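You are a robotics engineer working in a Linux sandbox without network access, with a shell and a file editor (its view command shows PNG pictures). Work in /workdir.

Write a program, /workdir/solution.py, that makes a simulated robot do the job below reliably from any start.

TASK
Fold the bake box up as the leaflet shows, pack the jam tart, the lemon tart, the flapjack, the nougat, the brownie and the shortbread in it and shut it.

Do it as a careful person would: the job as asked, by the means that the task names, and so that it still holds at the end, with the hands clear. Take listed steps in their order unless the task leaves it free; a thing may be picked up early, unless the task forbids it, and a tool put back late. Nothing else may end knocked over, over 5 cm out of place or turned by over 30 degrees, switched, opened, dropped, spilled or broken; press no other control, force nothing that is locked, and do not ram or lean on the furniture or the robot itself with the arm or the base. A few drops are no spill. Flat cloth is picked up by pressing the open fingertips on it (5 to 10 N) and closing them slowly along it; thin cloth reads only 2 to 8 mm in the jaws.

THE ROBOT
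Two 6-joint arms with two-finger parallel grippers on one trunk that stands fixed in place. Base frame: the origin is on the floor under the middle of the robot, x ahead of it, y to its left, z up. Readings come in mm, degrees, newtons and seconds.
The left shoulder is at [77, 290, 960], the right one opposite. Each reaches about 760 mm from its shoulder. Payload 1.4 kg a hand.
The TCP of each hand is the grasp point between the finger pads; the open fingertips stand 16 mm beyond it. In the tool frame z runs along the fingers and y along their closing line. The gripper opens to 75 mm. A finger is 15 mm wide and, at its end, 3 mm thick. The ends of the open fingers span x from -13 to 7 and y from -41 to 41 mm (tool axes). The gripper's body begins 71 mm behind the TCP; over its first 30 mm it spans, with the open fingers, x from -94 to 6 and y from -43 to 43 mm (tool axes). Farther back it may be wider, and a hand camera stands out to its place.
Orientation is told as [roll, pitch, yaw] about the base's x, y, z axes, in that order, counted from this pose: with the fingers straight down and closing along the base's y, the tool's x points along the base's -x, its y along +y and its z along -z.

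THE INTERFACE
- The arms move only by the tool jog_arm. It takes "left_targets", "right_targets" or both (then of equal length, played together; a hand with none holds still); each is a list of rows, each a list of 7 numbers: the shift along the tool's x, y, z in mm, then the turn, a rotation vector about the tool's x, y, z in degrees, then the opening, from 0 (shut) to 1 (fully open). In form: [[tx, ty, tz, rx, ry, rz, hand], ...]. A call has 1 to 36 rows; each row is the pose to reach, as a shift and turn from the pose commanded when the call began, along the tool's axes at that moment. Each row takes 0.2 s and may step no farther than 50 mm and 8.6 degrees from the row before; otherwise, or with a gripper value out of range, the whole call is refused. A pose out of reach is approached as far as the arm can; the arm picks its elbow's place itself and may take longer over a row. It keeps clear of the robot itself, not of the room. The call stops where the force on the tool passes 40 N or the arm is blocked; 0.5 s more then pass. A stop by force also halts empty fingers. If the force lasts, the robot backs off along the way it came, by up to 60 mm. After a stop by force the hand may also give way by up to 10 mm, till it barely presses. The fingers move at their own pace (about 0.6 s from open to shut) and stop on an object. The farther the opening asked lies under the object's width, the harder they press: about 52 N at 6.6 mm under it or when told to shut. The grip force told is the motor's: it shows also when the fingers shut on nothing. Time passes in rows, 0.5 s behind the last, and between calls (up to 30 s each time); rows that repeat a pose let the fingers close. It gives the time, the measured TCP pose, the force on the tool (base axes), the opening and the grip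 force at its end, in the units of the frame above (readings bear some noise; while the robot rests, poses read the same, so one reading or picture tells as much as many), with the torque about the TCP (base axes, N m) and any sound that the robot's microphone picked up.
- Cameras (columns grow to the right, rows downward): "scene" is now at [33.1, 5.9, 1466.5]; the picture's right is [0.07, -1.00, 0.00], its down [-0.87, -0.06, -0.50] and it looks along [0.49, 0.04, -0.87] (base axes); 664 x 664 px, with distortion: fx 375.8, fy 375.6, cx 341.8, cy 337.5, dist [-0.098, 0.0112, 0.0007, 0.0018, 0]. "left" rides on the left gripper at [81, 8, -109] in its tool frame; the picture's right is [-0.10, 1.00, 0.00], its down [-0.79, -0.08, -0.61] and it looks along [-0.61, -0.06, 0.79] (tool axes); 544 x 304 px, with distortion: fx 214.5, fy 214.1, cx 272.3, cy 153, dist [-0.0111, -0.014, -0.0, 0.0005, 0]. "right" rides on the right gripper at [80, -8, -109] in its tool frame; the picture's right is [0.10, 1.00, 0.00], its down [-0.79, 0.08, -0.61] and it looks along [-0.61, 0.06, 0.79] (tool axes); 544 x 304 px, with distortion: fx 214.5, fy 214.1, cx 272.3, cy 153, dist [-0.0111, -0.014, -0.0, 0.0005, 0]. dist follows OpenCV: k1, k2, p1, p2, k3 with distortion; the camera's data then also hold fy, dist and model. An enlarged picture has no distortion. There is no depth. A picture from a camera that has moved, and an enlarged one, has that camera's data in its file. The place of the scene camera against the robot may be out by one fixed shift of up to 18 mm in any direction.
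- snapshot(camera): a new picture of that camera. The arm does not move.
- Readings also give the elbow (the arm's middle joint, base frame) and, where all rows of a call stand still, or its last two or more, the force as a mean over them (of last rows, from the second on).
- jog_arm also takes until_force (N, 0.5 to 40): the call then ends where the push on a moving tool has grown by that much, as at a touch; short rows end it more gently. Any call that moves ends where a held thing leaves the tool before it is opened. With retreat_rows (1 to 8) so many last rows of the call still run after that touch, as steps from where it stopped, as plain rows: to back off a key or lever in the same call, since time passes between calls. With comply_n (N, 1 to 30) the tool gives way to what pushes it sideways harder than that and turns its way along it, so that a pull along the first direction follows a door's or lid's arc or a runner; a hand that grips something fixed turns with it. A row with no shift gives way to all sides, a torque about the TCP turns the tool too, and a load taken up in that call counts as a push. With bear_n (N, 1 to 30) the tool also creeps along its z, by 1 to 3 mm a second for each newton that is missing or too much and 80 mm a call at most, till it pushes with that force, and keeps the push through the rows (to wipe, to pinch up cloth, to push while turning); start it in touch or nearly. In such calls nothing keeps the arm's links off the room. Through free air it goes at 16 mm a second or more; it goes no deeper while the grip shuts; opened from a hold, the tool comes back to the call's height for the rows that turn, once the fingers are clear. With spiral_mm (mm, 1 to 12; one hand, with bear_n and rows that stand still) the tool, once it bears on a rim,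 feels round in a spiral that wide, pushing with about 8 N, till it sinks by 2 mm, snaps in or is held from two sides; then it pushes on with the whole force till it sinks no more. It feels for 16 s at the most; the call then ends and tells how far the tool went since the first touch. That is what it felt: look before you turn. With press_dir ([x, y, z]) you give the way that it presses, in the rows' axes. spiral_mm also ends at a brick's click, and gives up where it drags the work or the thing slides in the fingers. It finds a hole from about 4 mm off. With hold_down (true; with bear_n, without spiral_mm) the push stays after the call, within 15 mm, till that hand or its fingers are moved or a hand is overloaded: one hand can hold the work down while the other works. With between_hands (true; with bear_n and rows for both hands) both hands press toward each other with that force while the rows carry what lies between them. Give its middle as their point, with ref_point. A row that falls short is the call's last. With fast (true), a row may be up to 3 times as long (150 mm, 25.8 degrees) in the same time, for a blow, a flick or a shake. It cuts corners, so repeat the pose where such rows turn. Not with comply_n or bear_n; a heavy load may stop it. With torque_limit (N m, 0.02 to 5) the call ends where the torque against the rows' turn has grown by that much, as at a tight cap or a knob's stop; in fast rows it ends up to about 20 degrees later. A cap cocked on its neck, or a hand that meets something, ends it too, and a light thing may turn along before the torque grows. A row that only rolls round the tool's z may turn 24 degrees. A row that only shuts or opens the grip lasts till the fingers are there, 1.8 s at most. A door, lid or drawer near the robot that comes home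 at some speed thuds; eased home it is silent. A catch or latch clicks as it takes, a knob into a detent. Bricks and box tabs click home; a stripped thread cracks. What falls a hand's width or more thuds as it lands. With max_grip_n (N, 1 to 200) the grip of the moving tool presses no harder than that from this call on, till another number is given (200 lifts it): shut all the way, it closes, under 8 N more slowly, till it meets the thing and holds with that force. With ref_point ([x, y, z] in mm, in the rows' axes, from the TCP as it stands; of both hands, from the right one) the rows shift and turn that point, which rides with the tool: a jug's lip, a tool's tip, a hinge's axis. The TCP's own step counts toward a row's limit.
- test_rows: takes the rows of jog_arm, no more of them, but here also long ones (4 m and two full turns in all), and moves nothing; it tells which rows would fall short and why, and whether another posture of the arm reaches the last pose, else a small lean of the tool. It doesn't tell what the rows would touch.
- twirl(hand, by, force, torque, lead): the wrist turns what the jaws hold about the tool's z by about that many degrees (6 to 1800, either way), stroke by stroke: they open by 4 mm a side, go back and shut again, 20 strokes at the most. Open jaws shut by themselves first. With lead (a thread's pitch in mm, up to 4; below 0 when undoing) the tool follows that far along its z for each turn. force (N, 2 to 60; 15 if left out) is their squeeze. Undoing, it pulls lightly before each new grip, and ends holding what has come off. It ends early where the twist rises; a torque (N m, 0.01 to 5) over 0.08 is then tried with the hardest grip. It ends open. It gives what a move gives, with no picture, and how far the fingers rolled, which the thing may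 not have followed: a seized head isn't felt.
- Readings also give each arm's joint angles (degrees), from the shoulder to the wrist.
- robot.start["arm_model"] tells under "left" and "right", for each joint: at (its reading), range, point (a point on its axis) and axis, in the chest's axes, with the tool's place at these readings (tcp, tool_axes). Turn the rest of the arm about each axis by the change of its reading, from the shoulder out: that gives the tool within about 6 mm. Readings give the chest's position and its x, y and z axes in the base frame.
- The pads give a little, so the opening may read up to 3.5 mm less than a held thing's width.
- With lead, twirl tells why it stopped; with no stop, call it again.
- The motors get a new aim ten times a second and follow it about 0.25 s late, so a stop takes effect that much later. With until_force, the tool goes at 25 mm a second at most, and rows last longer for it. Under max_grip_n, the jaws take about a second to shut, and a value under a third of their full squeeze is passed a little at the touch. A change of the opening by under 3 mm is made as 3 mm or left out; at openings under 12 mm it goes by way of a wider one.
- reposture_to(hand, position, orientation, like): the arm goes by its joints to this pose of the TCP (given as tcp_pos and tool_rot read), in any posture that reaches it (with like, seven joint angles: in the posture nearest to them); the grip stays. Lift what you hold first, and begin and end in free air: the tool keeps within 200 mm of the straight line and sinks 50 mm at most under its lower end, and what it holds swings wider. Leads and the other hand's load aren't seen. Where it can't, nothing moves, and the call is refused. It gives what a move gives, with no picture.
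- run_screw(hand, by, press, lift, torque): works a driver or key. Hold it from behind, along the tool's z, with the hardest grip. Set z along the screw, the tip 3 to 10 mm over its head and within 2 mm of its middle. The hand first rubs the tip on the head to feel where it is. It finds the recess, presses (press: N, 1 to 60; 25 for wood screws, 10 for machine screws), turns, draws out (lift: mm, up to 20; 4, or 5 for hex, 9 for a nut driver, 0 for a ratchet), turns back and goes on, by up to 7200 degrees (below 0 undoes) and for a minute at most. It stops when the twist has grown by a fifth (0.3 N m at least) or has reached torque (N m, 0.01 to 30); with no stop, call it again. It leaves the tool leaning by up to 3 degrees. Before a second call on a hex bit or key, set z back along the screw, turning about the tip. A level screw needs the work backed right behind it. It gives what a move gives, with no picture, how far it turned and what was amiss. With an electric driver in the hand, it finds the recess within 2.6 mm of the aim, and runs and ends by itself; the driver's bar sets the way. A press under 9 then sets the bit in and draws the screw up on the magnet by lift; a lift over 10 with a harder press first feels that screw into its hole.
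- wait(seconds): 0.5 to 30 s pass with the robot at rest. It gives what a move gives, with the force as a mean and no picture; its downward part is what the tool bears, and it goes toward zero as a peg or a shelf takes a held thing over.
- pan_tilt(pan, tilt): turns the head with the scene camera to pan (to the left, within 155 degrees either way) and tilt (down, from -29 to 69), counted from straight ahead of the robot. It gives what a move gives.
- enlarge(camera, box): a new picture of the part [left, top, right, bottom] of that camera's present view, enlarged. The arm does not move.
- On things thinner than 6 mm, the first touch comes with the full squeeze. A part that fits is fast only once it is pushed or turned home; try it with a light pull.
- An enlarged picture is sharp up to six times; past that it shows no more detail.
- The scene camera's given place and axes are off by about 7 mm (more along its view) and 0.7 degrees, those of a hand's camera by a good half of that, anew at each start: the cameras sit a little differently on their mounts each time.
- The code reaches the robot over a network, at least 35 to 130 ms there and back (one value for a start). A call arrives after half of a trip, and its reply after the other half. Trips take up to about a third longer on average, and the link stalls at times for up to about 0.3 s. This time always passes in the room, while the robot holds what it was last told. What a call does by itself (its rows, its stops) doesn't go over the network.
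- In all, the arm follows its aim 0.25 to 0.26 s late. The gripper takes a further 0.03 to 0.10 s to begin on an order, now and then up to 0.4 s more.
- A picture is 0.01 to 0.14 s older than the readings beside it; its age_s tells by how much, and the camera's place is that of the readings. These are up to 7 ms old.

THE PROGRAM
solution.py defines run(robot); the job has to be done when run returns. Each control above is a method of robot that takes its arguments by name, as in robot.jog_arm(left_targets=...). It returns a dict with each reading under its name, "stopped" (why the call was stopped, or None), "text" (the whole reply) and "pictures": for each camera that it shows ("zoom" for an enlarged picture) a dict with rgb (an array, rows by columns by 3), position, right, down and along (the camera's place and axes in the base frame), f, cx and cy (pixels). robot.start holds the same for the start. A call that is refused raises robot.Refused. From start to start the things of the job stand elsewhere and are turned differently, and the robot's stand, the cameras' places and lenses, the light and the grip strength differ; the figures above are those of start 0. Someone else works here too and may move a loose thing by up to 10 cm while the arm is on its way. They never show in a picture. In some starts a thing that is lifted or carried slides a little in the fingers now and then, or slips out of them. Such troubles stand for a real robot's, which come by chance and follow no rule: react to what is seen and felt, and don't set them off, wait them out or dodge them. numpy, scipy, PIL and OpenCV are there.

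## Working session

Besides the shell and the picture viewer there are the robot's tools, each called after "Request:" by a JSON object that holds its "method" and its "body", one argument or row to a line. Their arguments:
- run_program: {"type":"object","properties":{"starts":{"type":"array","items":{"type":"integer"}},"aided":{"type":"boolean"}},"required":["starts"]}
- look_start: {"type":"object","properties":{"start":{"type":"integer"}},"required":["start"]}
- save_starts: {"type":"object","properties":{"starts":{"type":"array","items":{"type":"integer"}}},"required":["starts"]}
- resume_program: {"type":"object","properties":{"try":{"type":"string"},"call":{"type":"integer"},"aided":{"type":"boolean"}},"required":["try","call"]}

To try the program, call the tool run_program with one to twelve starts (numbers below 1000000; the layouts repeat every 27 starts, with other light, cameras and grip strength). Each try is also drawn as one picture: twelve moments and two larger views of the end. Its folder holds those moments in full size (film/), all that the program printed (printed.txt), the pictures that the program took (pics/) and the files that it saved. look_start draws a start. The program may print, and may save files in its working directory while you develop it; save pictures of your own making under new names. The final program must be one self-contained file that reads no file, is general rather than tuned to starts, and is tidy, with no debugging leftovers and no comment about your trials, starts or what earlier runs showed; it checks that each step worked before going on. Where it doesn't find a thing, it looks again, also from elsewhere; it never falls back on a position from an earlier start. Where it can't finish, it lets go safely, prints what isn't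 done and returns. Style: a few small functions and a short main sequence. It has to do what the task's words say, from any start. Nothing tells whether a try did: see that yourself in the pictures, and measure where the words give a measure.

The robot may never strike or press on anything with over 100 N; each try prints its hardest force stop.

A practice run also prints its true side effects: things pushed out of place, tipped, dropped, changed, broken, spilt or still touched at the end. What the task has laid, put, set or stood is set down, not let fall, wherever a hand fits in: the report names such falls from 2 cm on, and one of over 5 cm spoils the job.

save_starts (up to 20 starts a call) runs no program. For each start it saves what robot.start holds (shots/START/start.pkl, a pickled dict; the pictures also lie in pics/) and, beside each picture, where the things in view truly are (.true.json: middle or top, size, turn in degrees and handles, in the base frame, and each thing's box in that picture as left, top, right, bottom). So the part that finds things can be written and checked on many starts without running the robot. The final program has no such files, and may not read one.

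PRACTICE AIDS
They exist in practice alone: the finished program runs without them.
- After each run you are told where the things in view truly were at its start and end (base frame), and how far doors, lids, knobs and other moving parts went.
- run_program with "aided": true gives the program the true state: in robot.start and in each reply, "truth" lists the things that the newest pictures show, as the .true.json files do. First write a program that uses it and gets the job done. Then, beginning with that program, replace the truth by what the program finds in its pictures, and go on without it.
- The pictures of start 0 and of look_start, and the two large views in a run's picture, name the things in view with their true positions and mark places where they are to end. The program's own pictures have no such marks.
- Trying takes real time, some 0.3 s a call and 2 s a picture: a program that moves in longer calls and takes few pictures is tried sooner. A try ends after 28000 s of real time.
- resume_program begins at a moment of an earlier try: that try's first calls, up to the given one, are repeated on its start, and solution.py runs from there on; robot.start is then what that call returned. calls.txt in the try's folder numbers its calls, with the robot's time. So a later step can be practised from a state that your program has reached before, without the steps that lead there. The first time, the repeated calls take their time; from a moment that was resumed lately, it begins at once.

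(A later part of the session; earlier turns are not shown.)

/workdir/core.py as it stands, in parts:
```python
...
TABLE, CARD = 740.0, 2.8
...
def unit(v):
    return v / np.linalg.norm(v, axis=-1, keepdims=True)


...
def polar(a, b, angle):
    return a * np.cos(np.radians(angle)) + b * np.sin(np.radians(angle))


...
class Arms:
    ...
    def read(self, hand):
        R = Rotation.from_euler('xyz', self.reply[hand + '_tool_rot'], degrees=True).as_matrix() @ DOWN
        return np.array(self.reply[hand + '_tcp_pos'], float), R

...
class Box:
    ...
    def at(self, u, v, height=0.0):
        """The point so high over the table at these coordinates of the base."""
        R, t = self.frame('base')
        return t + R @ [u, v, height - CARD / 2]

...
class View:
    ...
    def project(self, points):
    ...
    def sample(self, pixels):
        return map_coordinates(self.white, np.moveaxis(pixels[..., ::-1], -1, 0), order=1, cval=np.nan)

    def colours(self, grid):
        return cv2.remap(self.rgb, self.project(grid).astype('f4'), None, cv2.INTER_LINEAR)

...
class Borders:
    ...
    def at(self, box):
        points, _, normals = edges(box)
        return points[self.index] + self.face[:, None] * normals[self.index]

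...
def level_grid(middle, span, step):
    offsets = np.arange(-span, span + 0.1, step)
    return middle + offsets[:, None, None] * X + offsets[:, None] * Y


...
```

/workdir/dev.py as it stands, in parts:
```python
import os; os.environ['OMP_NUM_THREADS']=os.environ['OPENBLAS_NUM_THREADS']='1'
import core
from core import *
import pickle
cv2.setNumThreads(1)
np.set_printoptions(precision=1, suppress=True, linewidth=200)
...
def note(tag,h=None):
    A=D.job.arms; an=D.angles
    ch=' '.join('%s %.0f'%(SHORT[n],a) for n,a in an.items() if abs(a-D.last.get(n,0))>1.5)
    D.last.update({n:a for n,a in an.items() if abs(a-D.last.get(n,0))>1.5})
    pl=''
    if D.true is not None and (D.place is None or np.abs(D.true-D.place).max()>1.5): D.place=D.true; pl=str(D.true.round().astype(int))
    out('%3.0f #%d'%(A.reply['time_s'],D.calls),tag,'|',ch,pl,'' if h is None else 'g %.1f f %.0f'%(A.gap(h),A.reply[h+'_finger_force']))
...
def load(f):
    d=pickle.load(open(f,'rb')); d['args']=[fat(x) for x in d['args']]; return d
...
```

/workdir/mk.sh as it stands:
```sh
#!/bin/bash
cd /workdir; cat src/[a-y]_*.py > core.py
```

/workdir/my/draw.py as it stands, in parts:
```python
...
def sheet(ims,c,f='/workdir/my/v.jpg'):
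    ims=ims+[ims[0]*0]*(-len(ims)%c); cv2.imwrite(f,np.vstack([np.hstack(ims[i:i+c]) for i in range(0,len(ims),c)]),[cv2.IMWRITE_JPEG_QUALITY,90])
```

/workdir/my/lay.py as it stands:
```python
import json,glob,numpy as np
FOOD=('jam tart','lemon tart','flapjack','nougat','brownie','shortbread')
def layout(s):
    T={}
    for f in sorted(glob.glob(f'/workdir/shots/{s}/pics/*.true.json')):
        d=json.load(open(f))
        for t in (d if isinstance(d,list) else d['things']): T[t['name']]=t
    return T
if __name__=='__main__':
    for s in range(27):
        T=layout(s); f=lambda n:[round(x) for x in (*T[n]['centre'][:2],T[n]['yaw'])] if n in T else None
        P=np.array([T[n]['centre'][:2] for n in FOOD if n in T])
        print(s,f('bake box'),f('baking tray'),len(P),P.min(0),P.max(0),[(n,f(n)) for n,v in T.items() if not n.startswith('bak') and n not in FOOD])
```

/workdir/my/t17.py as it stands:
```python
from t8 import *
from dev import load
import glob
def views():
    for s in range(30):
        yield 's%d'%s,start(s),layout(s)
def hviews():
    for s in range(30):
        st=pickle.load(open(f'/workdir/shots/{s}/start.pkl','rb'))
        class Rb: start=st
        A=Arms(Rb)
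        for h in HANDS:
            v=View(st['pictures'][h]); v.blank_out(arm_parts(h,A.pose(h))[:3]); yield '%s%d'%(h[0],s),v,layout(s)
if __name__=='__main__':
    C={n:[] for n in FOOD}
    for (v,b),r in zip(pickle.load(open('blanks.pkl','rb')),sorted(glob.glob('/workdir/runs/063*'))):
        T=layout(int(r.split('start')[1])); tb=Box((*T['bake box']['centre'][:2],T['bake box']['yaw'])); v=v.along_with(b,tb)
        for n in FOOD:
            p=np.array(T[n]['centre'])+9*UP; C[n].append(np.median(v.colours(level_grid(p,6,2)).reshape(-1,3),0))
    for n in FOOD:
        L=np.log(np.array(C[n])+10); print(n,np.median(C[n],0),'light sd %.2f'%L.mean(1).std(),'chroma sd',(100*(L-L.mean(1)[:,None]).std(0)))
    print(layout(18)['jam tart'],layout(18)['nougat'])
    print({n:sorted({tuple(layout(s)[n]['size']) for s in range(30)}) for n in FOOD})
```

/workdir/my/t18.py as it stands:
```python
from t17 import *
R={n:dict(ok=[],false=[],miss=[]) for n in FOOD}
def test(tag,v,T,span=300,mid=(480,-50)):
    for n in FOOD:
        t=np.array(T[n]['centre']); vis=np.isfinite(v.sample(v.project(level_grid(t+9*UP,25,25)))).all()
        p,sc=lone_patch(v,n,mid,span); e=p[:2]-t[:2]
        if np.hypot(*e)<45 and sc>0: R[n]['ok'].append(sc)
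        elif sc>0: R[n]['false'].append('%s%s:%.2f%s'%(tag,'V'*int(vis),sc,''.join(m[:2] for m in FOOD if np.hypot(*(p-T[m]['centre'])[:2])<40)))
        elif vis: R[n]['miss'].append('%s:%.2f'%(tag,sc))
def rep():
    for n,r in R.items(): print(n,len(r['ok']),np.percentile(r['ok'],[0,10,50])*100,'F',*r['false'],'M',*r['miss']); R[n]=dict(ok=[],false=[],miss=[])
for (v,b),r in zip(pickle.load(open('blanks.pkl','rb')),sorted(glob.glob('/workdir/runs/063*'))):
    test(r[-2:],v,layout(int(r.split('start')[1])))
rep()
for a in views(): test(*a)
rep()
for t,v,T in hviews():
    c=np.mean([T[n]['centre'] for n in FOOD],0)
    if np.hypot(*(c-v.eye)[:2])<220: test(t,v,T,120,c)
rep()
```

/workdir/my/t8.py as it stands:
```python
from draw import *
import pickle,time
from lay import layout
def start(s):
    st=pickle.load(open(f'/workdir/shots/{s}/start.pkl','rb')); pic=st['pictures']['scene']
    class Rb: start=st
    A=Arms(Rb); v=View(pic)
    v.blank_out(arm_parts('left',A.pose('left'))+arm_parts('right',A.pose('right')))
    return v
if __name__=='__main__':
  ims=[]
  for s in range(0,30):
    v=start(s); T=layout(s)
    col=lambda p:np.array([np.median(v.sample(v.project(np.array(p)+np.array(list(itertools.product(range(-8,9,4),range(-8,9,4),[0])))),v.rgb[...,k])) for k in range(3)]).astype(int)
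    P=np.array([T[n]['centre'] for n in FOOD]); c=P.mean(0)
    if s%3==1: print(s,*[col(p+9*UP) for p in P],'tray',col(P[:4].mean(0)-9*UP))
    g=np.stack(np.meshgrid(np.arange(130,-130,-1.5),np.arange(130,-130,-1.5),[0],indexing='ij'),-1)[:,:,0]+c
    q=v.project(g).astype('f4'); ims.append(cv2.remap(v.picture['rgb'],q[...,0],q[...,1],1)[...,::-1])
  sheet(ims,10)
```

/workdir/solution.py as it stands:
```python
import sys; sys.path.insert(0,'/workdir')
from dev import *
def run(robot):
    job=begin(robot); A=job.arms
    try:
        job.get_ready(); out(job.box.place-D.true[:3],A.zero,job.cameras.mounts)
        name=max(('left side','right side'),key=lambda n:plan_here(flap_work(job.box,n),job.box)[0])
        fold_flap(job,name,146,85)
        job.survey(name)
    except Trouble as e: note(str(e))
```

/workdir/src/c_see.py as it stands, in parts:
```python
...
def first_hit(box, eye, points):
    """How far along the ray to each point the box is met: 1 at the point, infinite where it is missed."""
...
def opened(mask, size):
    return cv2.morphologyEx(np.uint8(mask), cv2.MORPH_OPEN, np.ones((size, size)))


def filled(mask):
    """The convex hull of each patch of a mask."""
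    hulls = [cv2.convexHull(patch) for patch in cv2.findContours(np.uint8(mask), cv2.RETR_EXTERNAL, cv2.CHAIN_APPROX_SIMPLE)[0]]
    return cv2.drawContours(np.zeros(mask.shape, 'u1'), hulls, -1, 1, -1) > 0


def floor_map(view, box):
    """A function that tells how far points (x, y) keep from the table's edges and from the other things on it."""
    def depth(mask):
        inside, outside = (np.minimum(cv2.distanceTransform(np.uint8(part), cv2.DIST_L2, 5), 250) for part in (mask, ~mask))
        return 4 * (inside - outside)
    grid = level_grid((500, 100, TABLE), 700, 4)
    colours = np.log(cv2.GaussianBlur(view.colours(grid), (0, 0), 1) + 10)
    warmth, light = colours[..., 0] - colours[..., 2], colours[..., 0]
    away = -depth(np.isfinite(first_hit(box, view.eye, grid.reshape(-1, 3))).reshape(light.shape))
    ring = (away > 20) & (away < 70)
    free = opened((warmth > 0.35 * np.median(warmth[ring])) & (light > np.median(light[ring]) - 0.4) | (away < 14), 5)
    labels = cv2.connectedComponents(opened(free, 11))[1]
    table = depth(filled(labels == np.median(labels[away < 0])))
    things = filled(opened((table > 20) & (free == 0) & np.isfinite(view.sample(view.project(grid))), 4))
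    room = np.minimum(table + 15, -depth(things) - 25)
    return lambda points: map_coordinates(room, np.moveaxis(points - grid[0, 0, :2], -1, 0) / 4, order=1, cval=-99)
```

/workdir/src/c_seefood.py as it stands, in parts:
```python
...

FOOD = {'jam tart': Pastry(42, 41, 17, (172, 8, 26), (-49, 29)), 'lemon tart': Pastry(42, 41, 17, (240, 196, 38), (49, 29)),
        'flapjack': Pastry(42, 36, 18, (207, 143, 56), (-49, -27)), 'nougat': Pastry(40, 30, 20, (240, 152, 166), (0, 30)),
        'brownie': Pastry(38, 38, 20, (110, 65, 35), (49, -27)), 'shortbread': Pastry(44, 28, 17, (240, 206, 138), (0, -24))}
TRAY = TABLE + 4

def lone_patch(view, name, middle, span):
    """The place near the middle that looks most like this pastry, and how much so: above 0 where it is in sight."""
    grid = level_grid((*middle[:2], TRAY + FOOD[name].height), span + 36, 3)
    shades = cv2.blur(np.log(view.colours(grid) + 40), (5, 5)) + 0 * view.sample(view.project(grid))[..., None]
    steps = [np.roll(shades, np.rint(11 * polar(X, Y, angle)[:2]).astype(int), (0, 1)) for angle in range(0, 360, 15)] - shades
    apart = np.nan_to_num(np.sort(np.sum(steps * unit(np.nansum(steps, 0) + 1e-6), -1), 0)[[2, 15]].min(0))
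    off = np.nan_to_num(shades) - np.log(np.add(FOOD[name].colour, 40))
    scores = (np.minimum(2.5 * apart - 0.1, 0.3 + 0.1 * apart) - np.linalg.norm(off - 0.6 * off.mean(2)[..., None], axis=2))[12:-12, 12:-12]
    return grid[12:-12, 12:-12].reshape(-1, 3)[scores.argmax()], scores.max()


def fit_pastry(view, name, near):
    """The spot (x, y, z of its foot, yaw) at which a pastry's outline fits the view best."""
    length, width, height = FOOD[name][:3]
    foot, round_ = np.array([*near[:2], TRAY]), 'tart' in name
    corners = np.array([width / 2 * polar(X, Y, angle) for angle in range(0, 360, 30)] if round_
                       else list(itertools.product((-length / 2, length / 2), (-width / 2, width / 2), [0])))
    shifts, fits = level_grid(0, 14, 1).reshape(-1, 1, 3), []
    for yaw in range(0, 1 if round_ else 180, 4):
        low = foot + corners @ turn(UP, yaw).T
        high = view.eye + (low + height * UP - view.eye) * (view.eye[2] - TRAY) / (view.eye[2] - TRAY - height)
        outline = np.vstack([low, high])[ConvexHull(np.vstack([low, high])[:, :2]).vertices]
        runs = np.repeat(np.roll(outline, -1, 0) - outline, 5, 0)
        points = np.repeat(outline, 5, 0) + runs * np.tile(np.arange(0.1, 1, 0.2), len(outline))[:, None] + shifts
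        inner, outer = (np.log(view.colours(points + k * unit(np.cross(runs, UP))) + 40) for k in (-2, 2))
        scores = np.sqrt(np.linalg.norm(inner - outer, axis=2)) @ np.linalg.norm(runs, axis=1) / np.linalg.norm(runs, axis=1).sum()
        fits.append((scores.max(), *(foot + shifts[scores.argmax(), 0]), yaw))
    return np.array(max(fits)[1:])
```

```bash
cd /workdir && python3 - <<'E'
s=open('src/c_seefood.py').read()
i=s.index("    shades = cv2.blur"); j=s.index("def fit_pastry")
s=s[:i]+'''    shades = np.log(view.colours(grid) + 40)
    off = shades - np.log(np.add(FOOD[name].colour, 40))
    strange = cv2.blur(np.linalg.norm(off - 0.6 * off.mean(2)[..., None], axis=2), (7, 7) if 'tart' in name else (9, 9))
    shades = cv2.blur(shades, (5, 5)) + 0 * view.sample(view.project(grid))[..., None]
    steps = [np.roll(shades, np.rint(11 * polar(X, Y, angle)[:2]).astype(int), (0, 1)) for angle in range(0, 360, 15)] - shades
    apart = np.nan_to_num(np.sort(np.sum(steps * unit(np.nansum(steps, 0) + 1e-6), -1), 0)[[2, 15]].min(0))
    scores = (np.minimum(2.5 * apart - 0.1, 0.35 + 0.1 * apart) - strange)[12:-12, 12:-12]
    return grid[12:-12, 12:-12].reshape(-1, 3)[scores.argmax()], scores.max()


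'''+s[j:]
s=s.replace('(240, 196, 38)','(240, 196, 45)')
open('src/c_seefood.py','w').write(s)
E
./mk.sh; cd my; OMP_NUM_THREADS=1 python3 t18.py; python3 - <<'E'
from t17 import *
for (v,b),r in zip(pickle.load(open('blanks.pkl','rb')),sorted(glob.glob('/workdir/runs/063*'))):
    print(r[-2:],*[np.median(v.colours(level_grid(lone_patch(v,n,(480,-50),300)[0],6,2)).reshape(-1,3),0).astype(int) for n in FOOD],np.median(v.colours(level_grid(b.at(0,0),40,10)).reshape(-1,3),0).astype(int))
E
```

```text
jam tart 12 [27.8 28.6 32.3] F M
lemon tart 11 [21.3 25.1 29.5] F 25V:0.03fl M
flapjack 12 [25.1 26.9 30.4] F M
nougat 12 [29.4 30.4 33.3] F M
brownie 9 [25.9 26.1 27.8] F 21V:0.26 25V:0.26 t6V:0.29 M
shortbread 12 [26.8 27.1 33.8] F M
jam tart 26 [22.3 27.7 32.8] F M
lemon tart 26 [10.6 12.9 29. ] F s1V:0.20fl s19:0.15fl s28:0.13fl M
flapjack 29 [19.1 25.6 31.7] F M
nougat 27 [28.7 31.5 35.1] F s15:0.11 s25:0.16sh s28:0.11 M
brownie 22 [24.5 26.3 28.9] F s3V:0.21 s5V:0.27 s6V:0.29 s9V:0.22 s11:0.23 s12:0.17no s14:0.16ja s15V:0.18fl M
shortbread 28 [20.6 25.6 33.9] F s11:0.13no s28:0.12 M
jam tart 12 [ 2.1  9.6 34.1] F M
lemon tart 10 [11.  13.6 23.3] F r10:0.11fl r15V:0.12fl r21:0.12fl r24V:0.15fl M
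flapjack 13 [16.2 21.7 27.4] F r26:0.05sh M
nougat 13 [20.7 22.6 28.7] F M
brownie 12 [13.1 18.8 25.3] F r15:0.14sh r27:0.19sh M
shortbread 11 [22.3 24.2 28.5] F r18:0.09ja r29V:0.18fl M
t1 [174   3  18] [252 196  29] [217 145  45] [252 148 156] [115  65  29] [254 213 139] [254 242 219]
12 [175   4  26] [245 196  52] [203 139  55] [244 154 168] [108  62  33] [239 200 136] [246 234 220]
16 [169   4  26] [245 198  32] [208 146  61] [247 156 176] [110  65  37] [247 212 152] [249 242 234]
19 [154   2  18] [226 175  25] [189 126  42] [229 136 144] [99 55 25] [228 186 121] [229 213 193]
t2 [201   9  32] [254 211  72] [235 166  70] [254 170 179] [131  82  46] [254 221 153] [254 252 234]
21 [153   2  16] [217 165  30] [178 115  35] [210 123 131] [108  73  24] [201 160 102] [229 208 190]
22 [146   3  25] [213 174  23] [176 124  51] [214 133 157] [91 54 32] [213 184 133] [214 209 208]
24 [151   5  21] [222 184  28] [177 126  43] [211 131 146] [92 55 24] [206 180 120] [218 215 201]
25 [190   7  37] [227 170  82] [227 169  82] [248 175 196] [100  73  26] [248 226 175] [249 254 251]
t4 [170   1  18] [250 185  35] [205 130  39] [249 143 149] [112  60  25] [249 195 128] [251 222 197]
t6 [206   3  28] [254 219  63] [252 171  68] [254 177 187] [92 64 34] [254 239 171] [254 254 250]
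t7 [195   5  34] [254 231  36] [239 170  72] [254 183 209] [130  79  47] [254 252 180] [254 254 254]
```

```bash
cd /workdir && python3 - <<'E'
s=open('src/c_seefood.py').read()
i=s.index("def lone_patch"); j=s.index("def fit_pastry")
s=s[:i]+'''def unlikeness(shades, name):
    """How far the patch round each point is from a pastry's colour. The tarts' fillings may shine."""
    off = np.array([shades - np.log(np.minimum(np.add(FOOD[name].colour, shine), 255) + 40) for shine in (0, 40, 90)[:3 if 'tart' in name else 1]])
    far = np.linalg.norm(off - 0.6 * off.mean(-1, keepdims=True), axis=-1) + 0.05 * np.arange(len(off))[:, None, None]
    return cv2.blur(far.min(0), (7, 7) if 'tart' in name else (9, 9))


def find_food(view, middle, span, names=FOOD, allowed=None):
    """The spots of the pastries that are in sight near the middle: each is a lone patch of its colour."""
    grid, names = level_grid((*middle[:2], TRAY + 18), span + 36, 3), list(names)
    shades = np.log(view.colours(grid) + 40)
    smooth = cv2.blur(shades, (5, 5)) + 0 * view.sample(view.project(grid))[..., None]
    steps = [np.roll(smooth, np.rint(11 * polar(X, Y, angle)[:2]).astype(int), (0, 1)) for angle in range(0, 360, 15)] - smooth
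    apart = np.nan_to_num(np.sort(np.sum(steps * unit(np.nansum(steps, 0) + 1e-6), -1), 0)[[2, 13]].min(0))
    scores = np.minimum(2.5 * apart - 0.1, 0.35 + 0.1 * apart) - [unlikeness(shades, name) for name in names]
    inside = (np.abs(grid[..., :2] - middle[:2]).max(2) <= span) & (allowed(grid[..., :2]) > 0 if allowed else True)
    points, scores, spots = grid[inside], scores[:, inside], {}
    while scores.max() > 0:
        which, where = np.unravel_index(scores.argmax(), scores.shape)
        spots[names[which]] = fit_pastry(view, names[which], points[where])
        note('  %s %.2f' % (names[which], scores.max()))
        scores[which], scores[:, np.linalg.norm(points - points[where], axis=1) < 28] = -1, -1
    return spots


'''+s[j:]
s=s.replace('(240, 196, 45)','(240, 194, 30)')
open('src/c_seefood.py','w').write(s)
s=open('src/c_see.py').read()
i=s.index('def floor_map')
s=s[:i]+'''def depth_in(mask):
    """How far inside a mask of 4 mm cells each cell lies; below 0 outside it."""
    inside, outside = (np.minimum(cv2.distanceTransform(np.uint8(part), cv2.DIST_L2, 5), 250) for part in (mask, ~mask))
    return 4 * (inside - outside)


class TableMap:
    """The wooden top round the blank, and the other things on it."""

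    def __init__(self, view, blank):
        self.grid = grid = level_grid((500, 100, TABLE), 700, 4)
        colours = np.log(cv2.GaussianBlur(view.colours(grid), (0, 0), 1) + 10)
        warmth, light = colours[..., 0] - colours[..., 2], colours[..., 0]
        away = -depth_in(np.isfinite(first_hit(blank, view.eye, grid.reshape(-1, 3))).reshape(light.shape))
        ring = (away > 20) & (away < 70)
        free = opened((warmth > 0.35 * np.median(warmth[ring])) & (light > np.median(light[ring]) - 0.4) | (away < 14), 5)
        labels = cv2.connectedComponents(opened(free, 11))[1]
        self.top = depth_in(filled(labels == np.median(labels[away < 0])))
        self.things = depth_in(filled(opened((self.top > 20) & (free == 0) & np.isfinite(view.sample(view.project(grid))), 4)))

    def lookup(self, field, points):
        return map_coordinates(field, np.moveaxis(points - self.grid[0, 0, :2], -1, 0) / 4, order=1, cval=-99)

    def on_top(self, points):
        return self.lookup(self.top, points)

    def free(self, points):
        """Above 0 at the points (x, y) that are on the top and clear of the other things."""
        return self.lookup(np.minimum(self.top + 15, -self.things - 25), points)
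'''
open('src/c_see.py','w').write(s)
s=open('my/t18.py').read()
s=s.replace("""    for n in FOOD:
        t=""","""    F=find_food(v,np.array(mid),span,allowed=allowed)
    for n in FOOD:
        t=""").replace("p,sc=lone_patch(v,n,mid,span)","p,sc=(F[n][:3],S[n]) if n in F else (t,-1)").replace("mid=(480,-50)","mid=(480,-50),allowed=None").replace("def test","import core\nS={}\ncore.note=lambda t:S.update({t[2:-5]:float(t[-4:])})\ndef test")
s=s.replace("layout(int(r.split('start')[1])))","layout(int(r.split('start')[1])),450,(450,0),TableMap(v,b).on_top)")
open('my/t18.py','w').write(s)
E
./mk.sh; cd my; time OMP_NUM_THREADS=1 python3 t18.py
```

```text
jam tart 12 [28.  29.2 33. ] F M
lemon tart 12 [18.  26.1 33.5] F M
flapjack 12 [25.  27.1 30.5] F M
nougat 12 [29.  30.1 33.5] F M
brownie 10 [26. 26. 28.] F 21V:0.26 25V:0.26 M
shortbread 12 [27.  27.1 33.5] F M
jam tart 26 [22. 27. 33.] F s14V:0.35 M
lemon tart 27 [16. 21. 28.] F M
flapjack 29 [19.  25.8 32. ] F M
nougat 27 [29.  31.6 35. ] F s15:0.11 s25:0.08 s28:0.12 M
brownie 24 [18.  25.3 29. ] F s3V:0.22 s5V:0.27 s6V:0.29 s9V:0.22 s11:0.23 s12:0.17no M
shortbread 28 [24.  27.4 34. ] F s11:0.09 s28:0.18 M
jam tart 13 [12.  19.2 34. ] F M
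lemon tart 13 [ 6.  22.4 29. ] F M
flapjack 13 [16.  22.2 27. ] F M
nougat 13 [19.  24.2 29. ] F M
brownie 12 [15.  19.1 25. ] F r15:0.12sh r27:0.20sh M
shortbread 13 [17.  18.8 28. ] F M
real	1m3.353s
user	1m2.483s
sys	0m0.848s
```

```bash
cd /workdir/my; python3 - <<'E'
from t17 import *
import core; core.note=lambda t:0
ims=[]
B=pickle.load(open('blanks.pkl','rb'))
for v,al in [(B[5][0],TableMap(*B[5]).on_top),(B[8][0],TableMap(*B[8]).on_top),(start(5),None),(start(14),None)]:
    F=find_food(v,np.array([450,0] if al else [480,-50]),450 if al else 300,allowed=al); im=v.picture['rgb'][...,::-1].copy(); im[np.isnan(v.white)]//=2
    for n,s in F.items(): cv2.putText(im,n[0],tuple(v.project(s[:3]).astype(int)),0,.7,(255,255,0),2)
    ims.append(im[150:520])
sheet(ims,2)
E
```

```text
(no output)
```

View /workdir/my/v.jpg

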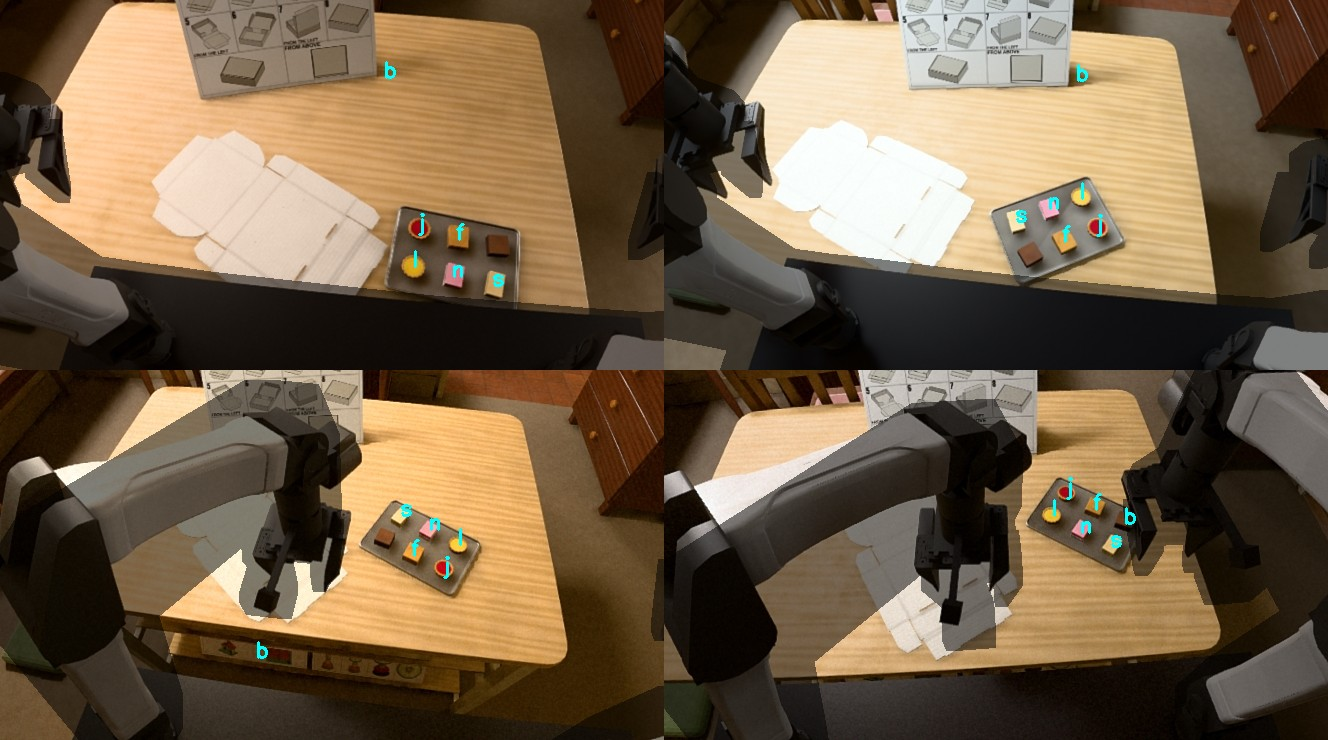

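```bash
cd /workdir; for s in 2 12 25 7 24; do echo == $s; cut -c1-130 runs/063_start$s/log.txt | head -12; done; cat runs/062_start18/solution.py | head -30; cut -c1-150 runs/062_start18/printed.txt | tail -32
```

```text
== 2
 49 #19 the other arm is in the way of the right one |  [393 192   7   0] 
== 12
 50 #19 the other arm is in the way of the right one |  [469 206  51   0] 
== 25
 49 #19 the other arm is in the way of the right one |  [348 329 -21   0] 
== 7
 49 #19 the other arm is in the way of the right one |  [506 220  11   0] 
== 24
 80 #32 cal [4, 4] rms 1.63 |  [ 287  206 -101    0] 
[8.7 4.1 0.3] {'left': array([ 1. ,  0.9, -0.7,  0.4,  0.5, -1.2]), 'right': array([-0.9,  0.3,  1. ,  0.4, -1.7,  3.5])} {'left':
 80 #33 plan 24 left (1, 0, 30) |   
 86 #36   look10 0.96 [13  6  0] z-0.5 t0.6 LS=25 |   
 97 #39   stroke 27.2/26.2 chord 52.7 | LS 4 [ 287  208 -101    0] g 44.5 f 0
101 #43   look11 0.92 [15  6  0] z0.2 t0.2 LS=26 |   
111 #46 STOP stopped in row 21 (left hand): the held thing left the tool; the commanded pose is now the | LS 27 [ 285  198 -101   
114 #48   stroke 27.4/26.7 chord 51.4 |   g 42.5 f 0
118 #52   look12 1.00 [14  5  0] z0.3 t0.3 LS=29 |   
129 #55   stroke 25.8/27.8 chord 48.5 | LS 98  g 39.1 f 0
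133 #59   look13 1.00 [15  4  1] z0.4 t0.3 LS=53 | LS 52  
144 #63   over 26.4 [0.2, 2.0, 17.0] | LS 129 [ 285  200 -102    0] g 26.2 f 0
import sys; sys.path.insert(0,'/workdir')
from dev import *
def run(robot):
    job=begin(robot,18); A=job.arms
    job.box=Box([317,188,-10],{n:90 for n in PANELS if n not in('base','back wall','lid')}).but({'lid flap':58,'back wall':22})
    A.park(*HANDS); job.look(None); job.look_at_food()
    try:
        shut(job)
    except Trouble as e: print(e)
    job.clear(*HANDS); job.look(None); zoom(job); print({SHORT[n]:round(a) for n,a in job.box.angles.items()})
972   look LID 53 BW 90  
979   look LID 64 [339 126   0   0] 
980   look   
980 -15 [-0.4  0.1 -0.8]   
982   look LF 61  
982 -5 [ 0.6 -1.7 -0.8]   
983   look LF 74 LFE 90  
983 5 [ 0.3 -5.9 -5.4]   
984   look LID 62 LF 91  
984 12 [-1.1 -1.8 -1.6]   
985   look   
985 12 [-1.2 -1.4 -1.8]   
986   look   
986 69 [-2.1  2.1  2.9]   
987   look LF 93  
987 73 [-1.9  1.4  6.1]   
988   look LF 96 [340 122   0   0] 
988 77 [-1.3 -1.6  8. ]   
989   look LID 63 [341 120   0   0] 
989 81 [-0.9 -4.2  9.1]   
990   look LF 107 LID 74  
990 83 [ 0.5 -5.8  2. ]   
990   look BW 89 LF 109 LID 82  
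990 83 [ 1.2 -4.4 -3. ]   
994   look LID 95 LF 85 [344 125  -1   0] 
997   look   
999   look   
1001   look   
1024   look   
1029   look   
1038   look   
{'B': 0, 'FW': 89, 'WT': 94, 'IW': 85, 'BW': 88, 'LID': 95, 'LF': 84, 'LS': 90, 'LFE': 90, 'LBE': 89, 'LLW': 93, 'RS': 90, 'RFE': 90, 'RBE': 89, 'RLW'
```

```bash
cd /workdir/my; python3 - <<'E'
from lay import *
T=layout(18)
for n,t in T.items():
    if n not in FOOD: print({k:v for k,v in t.items() if k not in('box',)})
E
ls ../runs/062_start18/film; ls *.png *.jpg
```

```text
{'name': 'bake box', 'centre': [405.0, 189.0, 741.0], 'size': [183.0, 153.0, 3.0], 'yaw': -89.0, 'tilt': 0, 'foot_top_z': [740.0, 743.0]}
{'name': 'bake box inside', 'top': [407.0, 189.0, 743.0], 'size': [156.0, 116.0], 'yaw': -89.0}
{'name': 'baking tray', 'centre': [346.0, -129.0, 744.0], 'size': [170.0, 240.0, 8.0], 'yaw': 179.0, 'tilt': 0, 'foot_top_z': [740.0, 748.0]}
{'name': 'bake box right front ear', 'centre': [304.0, 72.0, 741.0], 'handles': [[282.0, 76.0, 741.0]], 'moves': 'turns', 'axis': [-0.02, 1.0, 0.0], 'pivot': [334.0, 72.0, 741.0], 'now': -0.0, 'shut_open': [90.0, 0.0]}
{'name': 'bake box front wall', 'centre': [305.0, 187.0, 741.0], 'moves': 'turns', 'axis': [-0.02, 1.0, 0.0], 'pivot': [328.0, 187.0, 741.0], 'now': -0.0, 'shut_open': [90.0, 0.0]}
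{'name': 'bake box right side', 'centre': [407.0, 73.0, 741.0], 'moves': 'turns', 'axis': [-1.0, -0.02, 0.0], 'pivot': [406.0, 97.0, 741.0], 'now': 0.0, 'shut_open': [90.0, 0.0]}
{'name': 'bake box wall top', 'centre': [278.0, 186.0, 741.0], 'moves': 'turns', 'axis': [-0.02, 1.0, 0.0], 'pivot': [281.0, 186.0, 741.0], 'now': -0.0, 'shut_open': [90.0, 0.0]}
{'name': 'bake box inner wall', 'centre': [251.0, 186.0, 741.0], 'handles': [[236.0, 186.0, 741.0]], 'moves': 'turns', 'axis': [-0.02, 1.0, 0.0], 'pivot': [274.0, 186.0, 741.0], 'now': 0.0, 'shut_open': [90.0, 0.0]}
{'name': 'bake box right back ear', 'centre': [507.0, 75.0, 741.0], 'handles': [[526.0, 80.0, 741.0]], 'moves': 'turns', 'axis': [0.02, -1.0, 0.0], 'pivot': [480.0, 74.0, 741.0], 'now': 0.0, 'shut_open': [90.0, 0.0]}
{'name': 'bake box left front ear', 'centre': [300.0, 302.0, 741.0], 'handles': [[278.0, 292.0, 741.0]], 'moves': 'turns', 'axis': [-0.02, 1.0, 0.0], 'pivot': [330.0, 303.0, 741.0], 'now': -0.0, 'shut_open': [90.0, 0.0]}
00_866s.png
01_924s.png
02_973s.png
03_979s.png
04_982s.png
05_985s.png
06_987s.png
07_990s.png
08_994s.png
09_999s.png
10_1029s.png
11_1038s.png
m0.jpg
m1.jpg
m2.jpg
rect.png
v.jpg
v1.jpg
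```

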